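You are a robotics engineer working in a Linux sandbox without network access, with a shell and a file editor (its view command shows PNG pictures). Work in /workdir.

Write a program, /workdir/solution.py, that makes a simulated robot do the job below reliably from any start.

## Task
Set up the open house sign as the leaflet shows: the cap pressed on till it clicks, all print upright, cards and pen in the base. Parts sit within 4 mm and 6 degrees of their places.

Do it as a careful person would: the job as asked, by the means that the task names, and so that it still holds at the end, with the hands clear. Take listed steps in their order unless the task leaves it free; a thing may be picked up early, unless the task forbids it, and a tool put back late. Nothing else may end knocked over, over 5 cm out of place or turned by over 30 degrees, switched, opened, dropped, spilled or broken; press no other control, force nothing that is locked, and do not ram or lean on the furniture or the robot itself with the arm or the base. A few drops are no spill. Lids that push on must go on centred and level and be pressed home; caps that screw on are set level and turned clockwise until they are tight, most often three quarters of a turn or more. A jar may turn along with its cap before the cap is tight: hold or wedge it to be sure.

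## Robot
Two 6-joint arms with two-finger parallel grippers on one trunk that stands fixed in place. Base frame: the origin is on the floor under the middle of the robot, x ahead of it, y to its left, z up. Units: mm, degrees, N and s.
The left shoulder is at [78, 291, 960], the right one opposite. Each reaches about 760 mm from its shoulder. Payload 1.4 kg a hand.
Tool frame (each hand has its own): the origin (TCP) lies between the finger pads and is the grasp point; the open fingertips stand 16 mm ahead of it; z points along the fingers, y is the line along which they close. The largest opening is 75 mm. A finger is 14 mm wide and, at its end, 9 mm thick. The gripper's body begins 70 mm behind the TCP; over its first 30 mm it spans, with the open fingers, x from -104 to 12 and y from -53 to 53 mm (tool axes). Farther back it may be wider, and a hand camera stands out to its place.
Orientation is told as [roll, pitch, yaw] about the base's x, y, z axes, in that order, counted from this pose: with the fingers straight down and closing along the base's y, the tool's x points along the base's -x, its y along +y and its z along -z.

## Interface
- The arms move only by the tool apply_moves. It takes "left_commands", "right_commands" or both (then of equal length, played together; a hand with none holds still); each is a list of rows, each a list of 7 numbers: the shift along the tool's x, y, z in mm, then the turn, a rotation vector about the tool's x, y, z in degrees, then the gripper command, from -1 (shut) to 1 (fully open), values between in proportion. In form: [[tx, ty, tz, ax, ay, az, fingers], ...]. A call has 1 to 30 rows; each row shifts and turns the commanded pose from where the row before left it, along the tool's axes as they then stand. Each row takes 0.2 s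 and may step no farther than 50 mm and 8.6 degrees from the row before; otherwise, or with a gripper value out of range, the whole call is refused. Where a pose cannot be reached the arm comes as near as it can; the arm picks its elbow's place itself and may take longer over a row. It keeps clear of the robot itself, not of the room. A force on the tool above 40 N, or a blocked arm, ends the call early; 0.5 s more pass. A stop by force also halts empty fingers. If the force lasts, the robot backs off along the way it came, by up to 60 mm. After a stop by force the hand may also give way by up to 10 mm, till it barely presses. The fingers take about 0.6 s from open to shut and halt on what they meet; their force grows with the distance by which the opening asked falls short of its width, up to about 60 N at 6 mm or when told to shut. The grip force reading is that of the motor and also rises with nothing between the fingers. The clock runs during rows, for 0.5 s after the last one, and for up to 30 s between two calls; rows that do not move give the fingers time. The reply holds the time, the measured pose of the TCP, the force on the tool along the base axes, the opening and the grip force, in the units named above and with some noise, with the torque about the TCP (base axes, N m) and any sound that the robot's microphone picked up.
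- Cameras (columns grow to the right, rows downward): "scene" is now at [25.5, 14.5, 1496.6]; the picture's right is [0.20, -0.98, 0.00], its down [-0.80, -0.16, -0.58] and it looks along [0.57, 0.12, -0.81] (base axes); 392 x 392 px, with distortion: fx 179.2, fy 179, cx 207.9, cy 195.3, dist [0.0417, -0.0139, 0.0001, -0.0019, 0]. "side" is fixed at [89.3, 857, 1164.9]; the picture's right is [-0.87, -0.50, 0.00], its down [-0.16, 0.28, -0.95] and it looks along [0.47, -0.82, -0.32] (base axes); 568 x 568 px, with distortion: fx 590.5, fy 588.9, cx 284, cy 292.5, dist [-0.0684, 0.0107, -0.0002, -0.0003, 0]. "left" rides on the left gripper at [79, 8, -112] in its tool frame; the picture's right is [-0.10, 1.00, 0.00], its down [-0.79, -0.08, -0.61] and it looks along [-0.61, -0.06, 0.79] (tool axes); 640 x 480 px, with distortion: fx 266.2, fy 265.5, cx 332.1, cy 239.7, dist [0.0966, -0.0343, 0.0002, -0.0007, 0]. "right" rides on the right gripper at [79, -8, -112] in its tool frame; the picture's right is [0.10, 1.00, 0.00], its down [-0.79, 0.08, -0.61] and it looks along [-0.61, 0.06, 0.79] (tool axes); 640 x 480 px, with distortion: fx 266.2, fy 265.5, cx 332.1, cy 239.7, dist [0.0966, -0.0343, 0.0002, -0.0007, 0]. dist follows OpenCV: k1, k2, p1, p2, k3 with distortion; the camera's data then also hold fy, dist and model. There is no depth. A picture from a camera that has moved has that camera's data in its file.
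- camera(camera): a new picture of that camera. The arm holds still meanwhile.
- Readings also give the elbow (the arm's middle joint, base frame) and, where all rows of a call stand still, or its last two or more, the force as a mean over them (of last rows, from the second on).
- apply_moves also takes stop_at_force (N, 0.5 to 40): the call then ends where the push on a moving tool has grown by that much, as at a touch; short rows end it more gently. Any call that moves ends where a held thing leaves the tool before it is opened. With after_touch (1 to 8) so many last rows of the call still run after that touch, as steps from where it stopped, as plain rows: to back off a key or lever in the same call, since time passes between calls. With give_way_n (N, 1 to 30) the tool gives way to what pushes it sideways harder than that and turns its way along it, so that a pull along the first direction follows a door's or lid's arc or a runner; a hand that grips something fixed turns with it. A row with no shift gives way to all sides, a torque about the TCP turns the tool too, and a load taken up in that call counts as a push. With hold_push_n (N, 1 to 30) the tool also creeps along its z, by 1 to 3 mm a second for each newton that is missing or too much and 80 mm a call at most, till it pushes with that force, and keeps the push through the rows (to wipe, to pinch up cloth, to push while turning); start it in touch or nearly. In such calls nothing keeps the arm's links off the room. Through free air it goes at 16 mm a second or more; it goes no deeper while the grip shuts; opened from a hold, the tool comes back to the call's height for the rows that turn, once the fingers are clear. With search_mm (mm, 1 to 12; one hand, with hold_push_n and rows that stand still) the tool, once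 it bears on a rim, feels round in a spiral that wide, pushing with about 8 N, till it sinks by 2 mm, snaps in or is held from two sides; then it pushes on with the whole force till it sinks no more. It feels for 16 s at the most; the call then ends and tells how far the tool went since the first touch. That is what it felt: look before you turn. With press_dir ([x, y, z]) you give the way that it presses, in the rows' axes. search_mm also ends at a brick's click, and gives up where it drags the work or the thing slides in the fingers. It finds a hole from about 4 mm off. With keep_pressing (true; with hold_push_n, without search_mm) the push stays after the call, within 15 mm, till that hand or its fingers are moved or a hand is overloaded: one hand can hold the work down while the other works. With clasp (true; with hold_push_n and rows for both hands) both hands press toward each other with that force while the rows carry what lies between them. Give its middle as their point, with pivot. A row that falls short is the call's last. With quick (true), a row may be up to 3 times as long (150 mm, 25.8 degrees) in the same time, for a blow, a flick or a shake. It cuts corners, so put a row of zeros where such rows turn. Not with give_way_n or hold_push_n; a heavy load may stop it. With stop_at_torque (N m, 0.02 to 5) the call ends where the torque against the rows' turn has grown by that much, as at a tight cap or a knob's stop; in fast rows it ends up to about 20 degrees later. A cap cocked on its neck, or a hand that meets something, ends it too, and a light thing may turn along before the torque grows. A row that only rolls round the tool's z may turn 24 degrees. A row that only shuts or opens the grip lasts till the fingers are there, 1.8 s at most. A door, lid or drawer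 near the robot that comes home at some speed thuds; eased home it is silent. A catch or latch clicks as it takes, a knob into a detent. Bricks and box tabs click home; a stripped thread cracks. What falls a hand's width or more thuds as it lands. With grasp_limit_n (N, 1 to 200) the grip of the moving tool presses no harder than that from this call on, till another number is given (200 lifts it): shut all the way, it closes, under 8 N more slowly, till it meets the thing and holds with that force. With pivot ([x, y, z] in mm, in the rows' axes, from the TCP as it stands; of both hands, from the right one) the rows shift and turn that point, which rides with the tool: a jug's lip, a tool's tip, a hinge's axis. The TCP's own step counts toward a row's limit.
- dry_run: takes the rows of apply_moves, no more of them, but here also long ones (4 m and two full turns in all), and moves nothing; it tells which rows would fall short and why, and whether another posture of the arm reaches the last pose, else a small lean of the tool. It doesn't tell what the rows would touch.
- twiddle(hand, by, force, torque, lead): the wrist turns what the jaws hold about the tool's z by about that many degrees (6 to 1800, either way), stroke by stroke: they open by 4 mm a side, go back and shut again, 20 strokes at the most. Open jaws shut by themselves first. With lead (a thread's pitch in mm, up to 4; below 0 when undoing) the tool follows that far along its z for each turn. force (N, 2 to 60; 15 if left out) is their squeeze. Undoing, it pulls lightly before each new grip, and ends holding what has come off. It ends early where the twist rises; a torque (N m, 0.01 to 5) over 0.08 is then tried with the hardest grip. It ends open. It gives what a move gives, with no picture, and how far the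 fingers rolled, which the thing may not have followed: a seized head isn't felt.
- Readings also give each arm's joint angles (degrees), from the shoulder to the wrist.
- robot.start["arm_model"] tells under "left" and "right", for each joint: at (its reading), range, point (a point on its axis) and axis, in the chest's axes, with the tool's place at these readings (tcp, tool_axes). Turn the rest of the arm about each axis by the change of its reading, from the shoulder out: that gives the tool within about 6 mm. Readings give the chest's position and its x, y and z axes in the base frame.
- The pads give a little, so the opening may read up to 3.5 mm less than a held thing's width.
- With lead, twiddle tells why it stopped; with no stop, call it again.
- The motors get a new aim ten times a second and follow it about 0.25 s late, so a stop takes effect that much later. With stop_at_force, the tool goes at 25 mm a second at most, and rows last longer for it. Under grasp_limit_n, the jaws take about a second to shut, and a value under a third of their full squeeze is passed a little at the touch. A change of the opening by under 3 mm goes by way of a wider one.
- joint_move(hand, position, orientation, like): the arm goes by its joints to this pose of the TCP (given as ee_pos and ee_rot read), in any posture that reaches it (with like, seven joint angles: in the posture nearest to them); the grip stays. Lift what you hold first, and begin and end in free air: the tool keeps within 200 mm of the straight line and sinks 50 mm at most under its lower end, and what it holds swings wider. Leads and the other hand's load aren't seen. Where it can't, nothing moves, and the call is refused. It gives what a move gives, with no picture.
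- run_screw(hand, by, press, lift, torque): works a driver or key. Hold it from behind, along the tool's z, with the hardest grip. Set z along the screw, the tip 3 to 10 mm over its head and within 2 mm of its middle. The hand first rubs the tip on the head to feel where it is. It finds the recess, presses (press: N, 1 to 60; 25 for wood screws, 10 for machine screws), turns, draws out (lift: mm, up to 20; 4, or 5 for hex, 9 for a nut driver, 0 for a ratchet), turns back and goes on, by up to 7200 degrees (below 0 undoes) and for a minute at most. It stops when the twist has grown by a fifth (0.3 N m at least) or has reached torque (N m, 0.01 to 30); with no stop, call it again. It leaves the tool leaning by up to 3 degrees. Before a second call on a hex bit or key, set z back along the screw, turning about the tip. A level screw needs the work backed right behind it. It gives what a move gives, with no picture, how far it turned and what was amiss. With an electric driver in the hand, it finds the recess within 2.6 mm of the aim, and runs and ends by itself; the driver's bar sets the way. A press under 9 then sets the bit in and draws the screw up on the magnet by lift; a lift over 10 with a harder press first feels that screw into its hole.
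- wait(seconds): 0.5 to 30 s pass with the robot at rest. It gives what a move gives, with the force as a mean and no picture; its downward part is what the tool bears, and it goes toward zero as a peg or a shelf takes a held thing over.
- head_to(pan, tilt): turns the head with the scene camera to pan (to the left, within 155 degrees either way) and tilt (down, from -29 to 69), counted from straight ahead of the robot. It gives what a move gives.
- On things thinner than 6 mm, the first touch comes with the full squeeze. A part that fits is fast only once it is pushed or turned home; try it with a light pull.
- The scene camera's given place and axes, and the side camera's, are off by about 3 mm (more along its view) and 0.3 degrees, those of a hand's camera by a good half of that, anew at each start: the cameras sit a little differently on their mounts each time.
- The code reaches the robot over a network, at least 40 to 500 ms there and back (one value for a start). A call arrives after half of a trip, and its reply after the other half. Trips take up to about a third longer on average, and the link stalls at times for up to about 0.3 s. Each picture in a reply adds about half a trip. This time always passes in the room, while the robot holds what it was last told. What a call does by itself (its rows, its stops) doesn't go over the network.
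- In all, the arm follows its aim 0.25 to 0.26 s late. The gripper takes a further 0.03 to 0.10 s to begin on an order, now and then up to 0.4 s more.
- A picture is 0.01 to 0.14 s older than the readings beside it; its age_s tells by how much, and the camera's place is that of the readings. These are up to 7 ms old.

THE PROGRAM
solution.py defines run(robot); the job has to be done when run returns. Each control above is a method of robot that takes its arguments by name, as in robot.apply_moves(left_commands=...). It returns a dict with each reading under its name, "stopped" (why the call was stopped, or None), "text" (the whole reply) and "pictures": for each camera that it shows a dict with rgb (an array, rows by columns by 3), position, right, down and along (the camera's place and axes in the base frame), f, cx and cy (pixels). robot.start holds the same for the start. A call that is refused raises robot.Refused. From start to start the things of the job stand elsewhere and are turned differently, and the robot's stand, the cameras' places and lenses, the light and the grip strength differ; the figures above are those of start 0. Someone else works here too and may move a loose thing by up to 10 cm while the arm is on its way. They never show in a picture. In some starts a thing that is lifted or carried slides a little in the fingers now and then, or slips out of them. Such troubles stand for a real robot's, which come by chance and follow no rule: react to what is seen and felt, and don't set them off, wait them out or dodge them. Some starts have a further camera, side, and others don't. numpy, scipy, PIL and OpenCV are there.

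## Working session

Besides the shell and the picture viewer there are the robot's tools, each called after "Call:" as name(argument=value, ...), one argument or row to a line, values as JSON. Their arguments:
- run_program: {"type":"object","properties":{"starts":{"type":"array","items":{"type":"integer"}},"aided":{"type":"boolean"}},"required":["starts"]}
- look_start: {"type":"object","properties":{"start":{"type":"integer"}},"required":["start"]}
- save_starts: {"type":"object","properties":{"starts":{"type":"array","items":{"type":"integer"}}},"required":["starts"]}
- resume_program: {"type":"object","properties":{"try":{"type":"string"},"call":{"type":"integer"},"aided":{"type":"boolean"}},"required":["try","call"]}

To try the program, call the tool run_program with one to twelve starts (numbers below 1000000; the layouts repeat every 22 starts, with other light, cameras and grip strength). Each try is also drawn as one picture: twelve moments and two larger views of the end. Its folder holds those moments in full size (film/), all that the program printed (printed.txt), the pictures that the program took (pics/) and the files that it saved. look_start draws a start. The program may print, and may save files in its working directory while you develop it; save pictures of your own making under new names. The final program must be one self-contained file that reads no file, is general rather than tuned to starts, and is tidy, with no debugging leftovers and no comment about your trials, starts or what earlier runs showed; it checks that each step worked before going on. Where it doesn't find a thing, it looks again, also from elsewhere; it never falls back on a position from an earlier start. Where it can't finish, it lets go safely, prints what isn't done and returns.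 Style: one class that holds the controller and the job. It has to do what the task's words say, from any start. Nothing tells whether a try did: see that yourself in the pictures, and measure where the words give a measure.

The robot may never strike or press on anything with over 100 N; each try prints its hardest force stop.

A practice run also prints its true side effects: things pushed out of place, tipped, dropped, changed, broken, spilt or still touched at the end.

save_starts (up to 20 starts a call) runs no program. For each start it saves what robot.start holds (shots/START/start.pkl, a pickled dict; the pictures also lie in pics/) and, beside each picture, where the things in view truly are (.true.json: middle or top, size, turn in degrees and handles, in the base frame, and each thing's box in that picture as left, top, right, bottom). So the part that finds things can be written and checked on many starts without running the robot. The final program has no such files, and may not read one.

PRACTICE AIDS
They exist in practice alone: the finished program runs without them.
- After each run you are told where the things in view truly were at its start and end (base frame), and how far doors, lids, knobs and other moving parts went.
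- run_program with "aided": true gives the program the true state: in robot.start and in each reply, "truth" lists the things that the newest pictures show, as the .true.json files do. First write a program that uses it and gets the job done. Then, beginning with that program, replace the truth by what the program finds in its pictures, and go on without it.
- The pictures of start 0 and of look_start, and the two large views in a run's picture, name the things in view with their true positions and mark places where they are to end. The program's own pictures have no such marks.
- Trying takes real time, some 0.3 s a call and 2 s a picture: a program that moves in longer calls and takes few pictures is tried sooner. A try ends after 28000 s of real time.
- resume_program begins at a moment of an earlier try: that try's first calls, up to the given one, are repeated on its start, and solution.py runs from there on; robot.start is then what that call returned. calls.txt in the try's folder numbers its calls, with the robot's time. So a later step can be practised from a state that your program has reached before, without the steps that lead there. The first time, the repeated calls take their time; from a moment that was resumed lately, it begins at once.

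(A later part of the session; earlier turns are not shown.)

```bash
cd /workdir; for r in 330 332 335 337 339 343; do echo == $r; grep -a "find cap\|tracked cap\|look [a-z]* cap \|DROP cap\|SETBACK cap\|TAKE cap" runs/037_start$r/log.txt | awk '/DROP/{f=1} f' | cut -c1-170 | head -22; done
```

```text
== 330
[162] DROP cap carry [444.4 142.5 905.2]
[164] SETBACK cap the held thing left the tool ['bring', 'bring', 'insert', 'insert', 'carry_to', 'travel', 'glide', 'drop']
[183] find cap 0.29(428,97,-20) 0.29(428,97,160) 0.27p(434,101,71) 0.25p(434,101,-107) 0.24(436,104,-108) 0.22(430,101,69) 0.21p(430,100,77) 0.20(426,102,79)
[183] tracked cap 0.60 0.50 0.00 0.57 0.62 0.00 0.55 0.48
[183] TAKE cap left 30
[190] look left cap 0.53[-12.9   4.9  -0.9] ~ bas 0.96 pos 1.00 car 0.87 pen 0.88
[191] look left cap 0.51[-12.9   4.9  -0.8] ~ bas 0.97 pos 0.89 car 0.87 pen 0.88
[191] SETBACK cap it is not where it was ['bring', 'bring', 'take', 'take', 'take', 'confirm']
[211] find cap 0.24p(427,98,142) 0.20(433,100,-115) 0.19(431,103,50) 0.18p(431,100,84) 0.17(430,102,-6) 0.16(422,91,131) 0.15(430,101,89) 0.15(433,102,-99)
[214] find cap 0.27(424,94,139) 0.25p(433,96,-114) 0.24(434,99,157) 0.19(430,106,39) 0.19(433,99,-122) 0.18p(425,92,135) 0.18p(429,99,84) 0.18(429,103,-7)
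[214] tracked cap 0.52 0.43 0.00 0.49 0.47 0.61 0.42 0.41 0.49
[214] TAKE cap left 25
[218] look left cap 0.42[-19.2  -3.6   2.6] ~ bas 0.90
[219] look left cap 0.33[-19.2  -3.6   2.6] ~ bas 0.96
[219] SETBACK cap it is not where it was ['bring', 'bring', 'take', 'take', 'take', 'confirm']
[231] look left cap 0.47[-19.2  -3.6   2.6] ~ bas 0.97 pos 1.00 str 1.00 car 0.93 pen 0.84
[233] look right cap 0.46[-19.1  -3.6   2.6] ~ bas 0.97 car 0.98
[235] look left cap 0.46[-19.1  -3.6   2.6] ~ bas 0.95 pos 1.00 car 0.79 pen 0.91
[237] look right cap 0.46[-19.1  -3.6   2.5] ~ bas 0.95 car 1.00
[255] find cap 0.25(428,95,-13) 0.24(427,103,73) 0.22(435,100,69) 0.21(435,100,-113) 0.21(428,101,140) 0.20p(430,104,70) 0.20p(420,97,137) 0.19p(432,102,-21)
[258] find cap 0.32(423,95,136) 0.26(431,103,-14) 0.26(428,103,64) 0.25p(430,103,71) 0.24(431,104,72) 0.23(434,99,-111) 0.20p(424,94,132) 0.19p(430,105,-18)
[258] tracked cap 0.53 0.42 0.00 0.48 0.60 0.00 0.28 0.40 0.42
== 332
[139] DROP cap lift [386.9 296.7 801.8]
[141] SETBACK cap the held thing left the tool ['bring', 'bring', 'take', 'drop']
[163] find cap 0.48(386,297,-94) 0.21(380,306,-1) 0.15(381,301,101) 0.15(387,300,-163) 0.12(386,303,-36) 0.10(390,302,-127) 0.08p(392,302,-132) 0.00p(386,298,-166)
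[163] tracked cap 0.00 0.93 0.00 0.79 0.00 0.00 0.00 0.83
[163] TAKE cap left 17
[167] look left cap 0.16[ 38.  -72.8  -0. ] ~ bas 0.88 pos 0.76 pan 0.92
[168] look left cap 0.26[ 38.  -72.8  -0. ] ~ bas 0.90 pos 0.82 pan 0.92
[168] SETBACK cap it is not where it was ['bring', 'bring', 'take', 'take', 'take', 'confirm']
[190] find cap 0.50(352,369,170) 0.50(352,369,-9) 0.50(352,369,80) 0.50(352,369,-99) 0.41p(350,370,-9) 0.12(349,361,97) 0.08(349,377,63) 0.07p(349,369,62)
[190] tracked cap 0.78 0.85 0.00 0.70 0.00 0.00 0.00 0.65
[190] TAKE cap left 43
[195] look left cap 0.68[ 5.7 -0.4  0. ] ~ bas 0.91 pan 0.86 str 1.00
[197] look left cap 0.67[ 6.5 -0.1  0.2] ~ bas 0.89 pan 0.85 str 1.00
[199] look left cap 0.78[ 6.4 -0.   0.3] ~ bas 0.97 pan 0.86
[202] look left cap 0.73[6.6 0.1 0.2] ~ bas 0.94 pan 0.76 str 1.00
[210] look left cap 0.77[ 6.3 -1.5  1. ] ~ bas 0.94 pos 0.80 arm 0.79 pan 1.00 str 1.00 car 0.89
[244] look left cap 0.71[ 6.1 -0.5  0.8] ~ bas 0.88 pos 1.00 arm 0.77 pan 0.94 str 1.00 car 0.71 pen 0.87
[245] look right cap 0.77[ 5.8 -0.6  0.9] ~ pos 1.00 arm 0.86
== 335
[197] DROP cap insert [ 466.5  234.2 1040. ]
[199] SETBACK cap the held thing left the tool ['bring', 'bring', 'insert', 'insert', 'compare', 'drop']
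[223] find cap 0.20(578,763,-31) 0.19(729,-49,120) 0.12(728,-144,178) 0.10(748,-149,-125) 0.07p(827,242,63) 0.03(799,241,54) 0.00(787,236,59) 0.00p(728,-47,119)
[225] find cap 0.23(533,803,-46) 0.17p(756,-148,-130) 0.13(748,-148,-123) 0.12(759,-154,54) 0.08(470,11,69) 0.08(470,11,-110) 0.07p(466,11,78) 0.03p(814,237,52)
[228] find cap 0.16(536,801,-51) 0.14p(471,15,-18) 0.13p(467,17,57) 0.10(472,6,73) 0.09(472,6,-106) 0.09p(469,18,159) 0.08(463,10,-24) 0.08(463,11,156)
[231] find cap 0.13p(471,16,160) 0.11p(473,16,-18) 0.10(462,13,89) 0.09(472,6,-16) 0.09(462,13,-90) 0.09p(469,18,69) 0.08(466,7,165) 0.06p(851,234,105)
[251] find cap 0.08p(849,235,101) 0.07p(845,239,98) 0.07(735,232,43) 0.06(865,236,91) 0.05(859,234,101) 0.04(799,248,66) 0.02(848,220,51) 0.00(782,237,62)
[254] find cap 0.19(627,794,-6) 0.17p(621,789,1) 0.15(746,-1,-137) 0.12p(745,6,-137) 0.11(741,-1,-51) 0.11(746,-2,41) 0.10(466,12,72) 0.10p(745,5,41)
[254] tracked cap 0.00 0.00 0.48 0.54 0.00 0.00 0.00 0.00 0.50 0.00 0.56 0.00 0.00 0.53 0.69 0.00 0.00 0.00 0.00 0.00
[254] SETBACK cap no way to bring it to its place ['bring', 'bring', 'first_move']
[276] find cap 0.20p(475,33,-62) 0.18(450,33,-62) 0.18(450,33,117) 0.12(461,37,-118) 0.10(461,36,60) 0.10(448,37,2) 0.10p(467,37,155) 0.10p(466,27,155)
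[281] find cap 0.25p(563,695,125) 0.23(745,154,-63) 0.22(560,696,124) 0.13p(743,154,-62) 0.13p(479,3,-173) 0.10(448,37,3) 0.09(748,-155,-61) 0.08(449,37,-174)
[283] find cap 0.18p(467,15,-58) 0.15p(737,-3,84) 0.10(772,-163,-10) 0.09(448,37,91) 0.08(739,-4,86) 0.08(449,35,-85) 0.07(450,37,179) 0.00(778,237,46)
[288] find cap 0.13p(733,-29,-39) 0.10(741,24,81) 0.10p(770,-146,-10) 0.10(773,-163,-9) 0.09(741,-14,-40) 0.09p(743,-9,136) 0.08p(759,237,-76) 0.08(475,16,130)
[307] find cap 0.22(739,133,68) 0.19(745,134,-60) 0.13p(738,9,-132) 0.12p(738,8,45) 0.11(743,15,45) 0.11(743,15,-134) 0.08p(759,237,-75) 0.07(761,236,-78)
[307] tracked cap 0.00 0.58 0.64 0.00 0.00 0.50 0.55 0.49 0.00 0.54 0.59 0.00 0.65 0.00 0.00 0.00 0.00 0.59 0.48
[307] SETBACK cap no way to bring it to its place ['bring', 'bring', 'first_move']
== 337
[158] DROP cap insert [ 404.3  244.6 1036. ]
[160] SETBACK cap the held thing left the tool ['bring', 'bring', 'insert', 'insert', 'compare', 'drop']
[184] find cap 0.18(470,820,160) 0.15(824,39,99) 0.11(790,736,149) 0.10(805,755,-49) 0.09p(783,737,143) 0.07(822,38,137) 0.05(772,731,157) 0.00p(824,39,100)
[186] find cap 0.11p(817,32,-133) 0.10(785,736,-123) 0.10(827,40,131) 0.07(829,36,-137) 0.05(803,755,-49) 0.05(773,731,163) 0.00(709,418,88) 0.00p(822,39,134)
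[189] find cap 0.13p(707,52,41) 0.12(708,58,41) 0.10(667,103,115) 0.10(826,40,131) 0.09p(829,46,-63) 0.08(804,29,-142) 0.06p(828,47,117) 0.05(831,47,118)
[192] find cap 0.21(709,337,80) 0.20p(713,335,89) 0.14(749,47,-99) 0.14(728,44,75) 0.11(804,36,-142) 0.10(751,40,-103) 0.02p(809,31,-140) 0.00(714,420,88)
[192] tracked cap 0.00 0.52 0.60 0.62 0.00 0.00 0.55 0.00 0.00 0.00 0.00
[192] TAKE cap left 18
[195] look left cap 0.43[ 295.4   94.8 -207.5] ~ 
[196] look left cap 0.46[ 295.4   94.8 -207.5] ~ 
[196] SETBACK cap it is not where it was ['bring', 'bring', 'take', 'take', 'take', 'confirm']
[219] find cap 0.16(546,776,126) 0.14p(484,-27,-11) 0.13(712,326,82) 0.12p(710,327,80) 0.12p(544,775,129) 0.09(471,-45,-35) 0.08(477,-42,51) 0.07p(476,-41,150)
[221] find cap 0.18p(480,-39,-105) 0.12p(494,-41,-59) 0.11(461,-42,-37) 0.10(475,-33,-125) 0.10p(480,-42,131) 0.09(459,-45,107) 0.08(773,29,-57) 0.08p(476,-41,59)
[223] find cap 0.22p(568,760,3) 0.20(566,761,9) 0.14p(709,328,87) 0.14(711,325,81) 0.10p(768,733,153) 0.09(843,829,102) 0.07p(810,811,156) 0.06(763,735,154)
[223] tracked cap 0.00 0.00 0.62 0.00 0.00 0.00 0.00 0.00 0.54 0.00
[223] SETBACK cap no way to bring it to its place ['bring', 'bring', 'first_move']
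[232] look left cap 0.48[ 159.5  513.2 -238.8] ~ bas 0.95
[233] look right cap 0.00[ 159.5  513.2 -238.8] ~ bas 0.92 pos 1.00 arm 0.73 str 0.88
[235] look left cap 0.46[ 159.5  513.2 -238.8] ~ pos 0.79 pan 0.62
[236] look right cap 0.00[ 159.5  513.2 -238.8] ~ bas 0.93 pos 1.00 arm 0.96 str 0.91
[258] find cap 0.23(591,770,121) 0.20(526,722,-1) 0.19p(537,725,-13) 0.19p(564,759,4) 0.18p(520,747,134) 0.18(579,759,-1) 0.15(512,741,130) 0.14(549,776,121)
[260] find cap 0.18(478,-19,-97) 0.18(570,836,-2) 0.14(498,-22,-99) 0.13p(488,-38,-93) 0.13p(567,836,5) 0.13p(479,-35,-75) 0.11(490,-35,68) 0.08(558,819,-9)
== 339
[179] DROP cap carry [506.1 266.5 953.3]
[181] SETBACK cap the held thing left the tool ['bring', 'bring', 'insert', 'insert', 'carry_to', 'travel', 'glide', 'drop']
[200] find cap 0.22(635,590,101) 0.17p(652,598,97) 0.12(679,601,-47) 0.08p(864,842,-37) 0.07p(855,855,107) 0.05(836,844,-50) 0.05(855,857,110) 0.02(823,833,-41)
[202] find cap 0.17(684,-16,117) 0.15(684,-16,-62) 0.12p(693,-17,121) 0.11(590,695,-69) 0.11(675,-23,64) 0.08p(706,-22,-60) 0.08p(845,845,107) 0.05(855,859,105)
[204] find cap 0.14(591,705,-73) 0.11(692,-18,-60) 0.10(692,-18,121) 0.09p(704,-25,117) 0.08p(702,-21,-49) 0.07p(841,845,109) 0.07p(844,846,109) 0.05(848,844,109)
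[207] find cap 0.18(594,707,-66) 0.14p(588,704,-71) 0.13p(689,-19,-41) 0.10(684,-15,-52) 0.09(684,-15,127) 0.07p(852,852,107) 0.06p(837,845,102) 0.04(843,851,102)
[207] tracked cap 0.00 0.00 0.00 0.50 0.00 0.00 0.00 0.00 0.55 0.41 0.45
[207] SETBACK cap no way to bring it to its place ['bring', 'bring', 'first_move']
[227] find cap 0.18p(433,-210,-19) 0.17p(444,-207,163) 0.08(426,-210,145) 0.08(434,-199,-33) 0.06(434,-195,-147) 0.02p(815,-398,19) 0.01(794,-377,19) 0.01(801,-385,14)
[230] find cap 0.22p(686,92,93) 0.20(580,624,-78) 0.19(592,687,-75) 0.17(679,93,87) 0.15(680,83,87) 0.15p(695,95,93) 0.14(602,708,159) 0.14p(588,694,-68)
[232] find cap 0.18(679,93,87) 0.14(588,699,-61) 0.14p(684,87,72) 0.02(801,-384,14) 0.01(794,-376,26) 0.00(864,-438,-120) 0.00(874,-450,-109) 0.00p(867,-441,-120)
[235] find cap 0.17(582,701,-64) 0.16p(589,697,-74) 0.13(857,668,-86) 0.08(471,-173,40) 0.01(800,-382,25) 0.01p(809,-393,22) 0.00(870,-444,-109) 0.00(858,-433,-116)
[254] find cap 0.19(585,613,-78) 0.18p(593,688,-81) 0.18(592,687,-75) 0.07(793,167,48) 0.06p(847,169,91) 0.06(856,165,84) 0.05p(845,166,94) 0.03(850,167,94)
[256] find cap 0.18p(586,689,-73) 0.16(592,687,-75) 0.08p(847,169,91) 0.07(851,168,94) 0.06(734,-28,-141) 0.05(733,-28,39) 0.05(856,165,84) 0.04p(847,165,93)
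[256] tracked cap 0.57 0.00 0.45 0.54 0.00 0.00 0.00 0.00 0.00 0.55 0.00 0.00 0.00 0.55 0.60 0.00 0.00 0.00 0.00 0.44
[256] SETBACK cap no way to bring it to its place ['bring', 'bring', 'first_move']
[385] look left cap 0.50[783.9 224.9 749.4] ~ bas 0.94 pos 1.00 car 1.00
[386] look right cap 0.00[783.9 224.9 749.4] ~ bas 0.91 car 0.87
[388] look left cap 0.53[783.9 224.9 749.4] ~ bas 0.80
[389] look right cap 0.00[783.9 224.9 749.4] ~ bas 0.96 car 0.87
[457] look left cap 0.56[785.9 220.3 749.5] ~ bas 0.88
[458] look right cap 0.00[785.9 220.3 749.5] ~ bas 0.97 pos 0.90 arm 0.61
== 343
[165] DROP cap insert [ 400.3  301.3 1038.2]
[167] SETBACK cap the held thing left the tool ['bring', 'bring', 'insert', 'insert', 'compare', 'drop']
[190] find cap 0.15p(751,276,172) 0.13p(749,275,-18) 0.11(728,268,65) 0.08(727,266,-11) 0.08(726,265,172) 0.07p(739,270,76) 0.07(732,268,102) 0.07(733,270,71)
[192] find cap 0.17p(472,1,-85) 0.15(451,15,-92) 0.14p(468,5,-177) 0.14p(467,13,-3) 0.12p(467,0,98) 0.10(448,16,3) 0.10(448,16,-176) 0.09(765,-111,-161)
[196] find cap 0.15p(467,0,-179) 0.14p(467,12,-1) 0.12p(470,-3,92) 0.10p(773,-113,-156) 0.09(449,20,-172) 0.09(764,-110,-158) 0.08(456,8,-78) 0.08(452,17,7)
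[201] find cap 0.22(542,771,168) 0.16(541,769,162) 0.13(778,287,25) 0.12p(764,-109,73) 0.09(834,841,93) 0.07(761,-106,70) 0.07p(840,845,97) 0.04(779,-109,-145)
[201] tracked cap 0.00 0.00 0.00 0.63 0.00 0.00 0.00 0.00 0.00 0.00 0.00
[201] TAKE cap left 47
[204] look left cap 0.47[ 147.7  477.6 -207.1] ~ 
[205] look left cap 0.43[ 147.7  477.6 -207.1] ~ 
[205] SETBACK cap it is not where it was ['bring', 'bring', 'take', 'take', 'take', 'confirm']
[230] find cap 0.16(463,53,179) 0.14(801,287,-76) 0.13(463,53,0) 0.12p(465,26,-179) 0.12p(468,17,-13) 0.10p(486,15,18) 0.09p(474,21,-163) 0.09(484,18,16)
[234] find cap 0.14(463,54,-1) 0.14(463,53,179) 0.11p(485,17,14) 0.11(489,20,24) 0.10(474,31,150) 0.06(480,5,-162) 0.06p(481,18,-159) 0.02(773,275,-176)
[236] find cap 0.19(465,58,88) 0.18(465,58,-91) 0.16p(800,287,-81) 0.14(802,287,-80) 0.14p(486,15,19) 0.13p(483,1,177) 0.12p(469,26,91) 0.09(482,42,-172)
[241] find cap 0.26(644,814,-25) 0.15(482,4,-28) 0.14p(487,17,20) 0.13(801,287,-79) 0.10(487,16,16) 0.08p(478,6,-24) 0.08(472,30,-169) 0.06p(797,285,-85)
[241] tracked cap 0.00 0.00 0.58 0.56 0.00 0.00 0.00 0.00 0.00 0.00 0.00
[241] SETBACK cap no way to bring it to its place ['bring', 'bring', 'first_move']
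[247] look left cap 0.52[ 250.8  509.4 -238.3] ~ 
[248] look right cap 0.00[ 250.8  509.4 -238.3] ~ bas 1.00 pos 0.97 pan 0.95 str 0.82 car 1.00
[250] look left cap 0.55[ 250.8  509.4 -238.3] ~ bas 0.97 pan 0.42
[251] look right cap 0.00[ 250.8  509.4 -238.3] ~ bas 0.97 pos 0.88 pan 0.84 str 0.79 car 0.87
[271] find cap 0.16p(721,85,68) 0.10(719,97,70) 0.06(771,280,26) 0.06(789,285,-63) 0.05p(785,282,-62) 0.04p(770,279,85) 0.04(770,276,-149) 0.02p(776,279,94)
```

```bash
cd /workdir; ls; wc -l src/*.py dev/*.py; cat tools/build.sh tools/full.sh; df -h . | tail -1; free -m
```

```text
dev
geo.pkl
geo0.pkl
pics
runs
shots
solution.py
src
start0
tools
view
   165 src/a_geom.py
   196 src/b_shapes.py
   279 src/c_vision.py
   128 src/d_job.py
   634 src/e_class.py
   210 src/f_plan.py
   333 src/g_work.py
   180 src/h_run.py
    21 dev/aik.py
  2125 dev/core.py
    59 dev/ctl0.py
   183 dev/dbg.py
    76 dev/e1.py
    17 dev/e2.py
    14 dev/e3.py
    44 dev/kin.py
     8 dev/sol_full.py
    10 dev/sol_resume.py
   137 dev/vis0.py
    12 dev/x0.py
  4831 total
#!/bin/sh
cd /workdir; cat src/[a-z]_*.py > dev/core.py
#!/bin/sh
# self-contained logging build; $1 = class to run
cd /workdir; sh tools/build.sh
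{ echo "import os; os.environ['OMP_NUM_THREADS']='1'"; cat dev/core.py; grep -v "^sys.path.insert\|^from core import\|^import core" dev/dbg.py; cat <<EOF
def run(robot):
    import traceback
    s=${1:-Debug}(robot)
    try: s.run()
    except Exception: s.log(traceback.format_exc())
    finally: s.end()
EOF
} > solution.py
/dev/vda        252G   23G   59G  29% /
               total        used        free      shared  buff/cache   available
Mem:            3987         423        2810          13        1044        3563
Swap:              0           0           0
```

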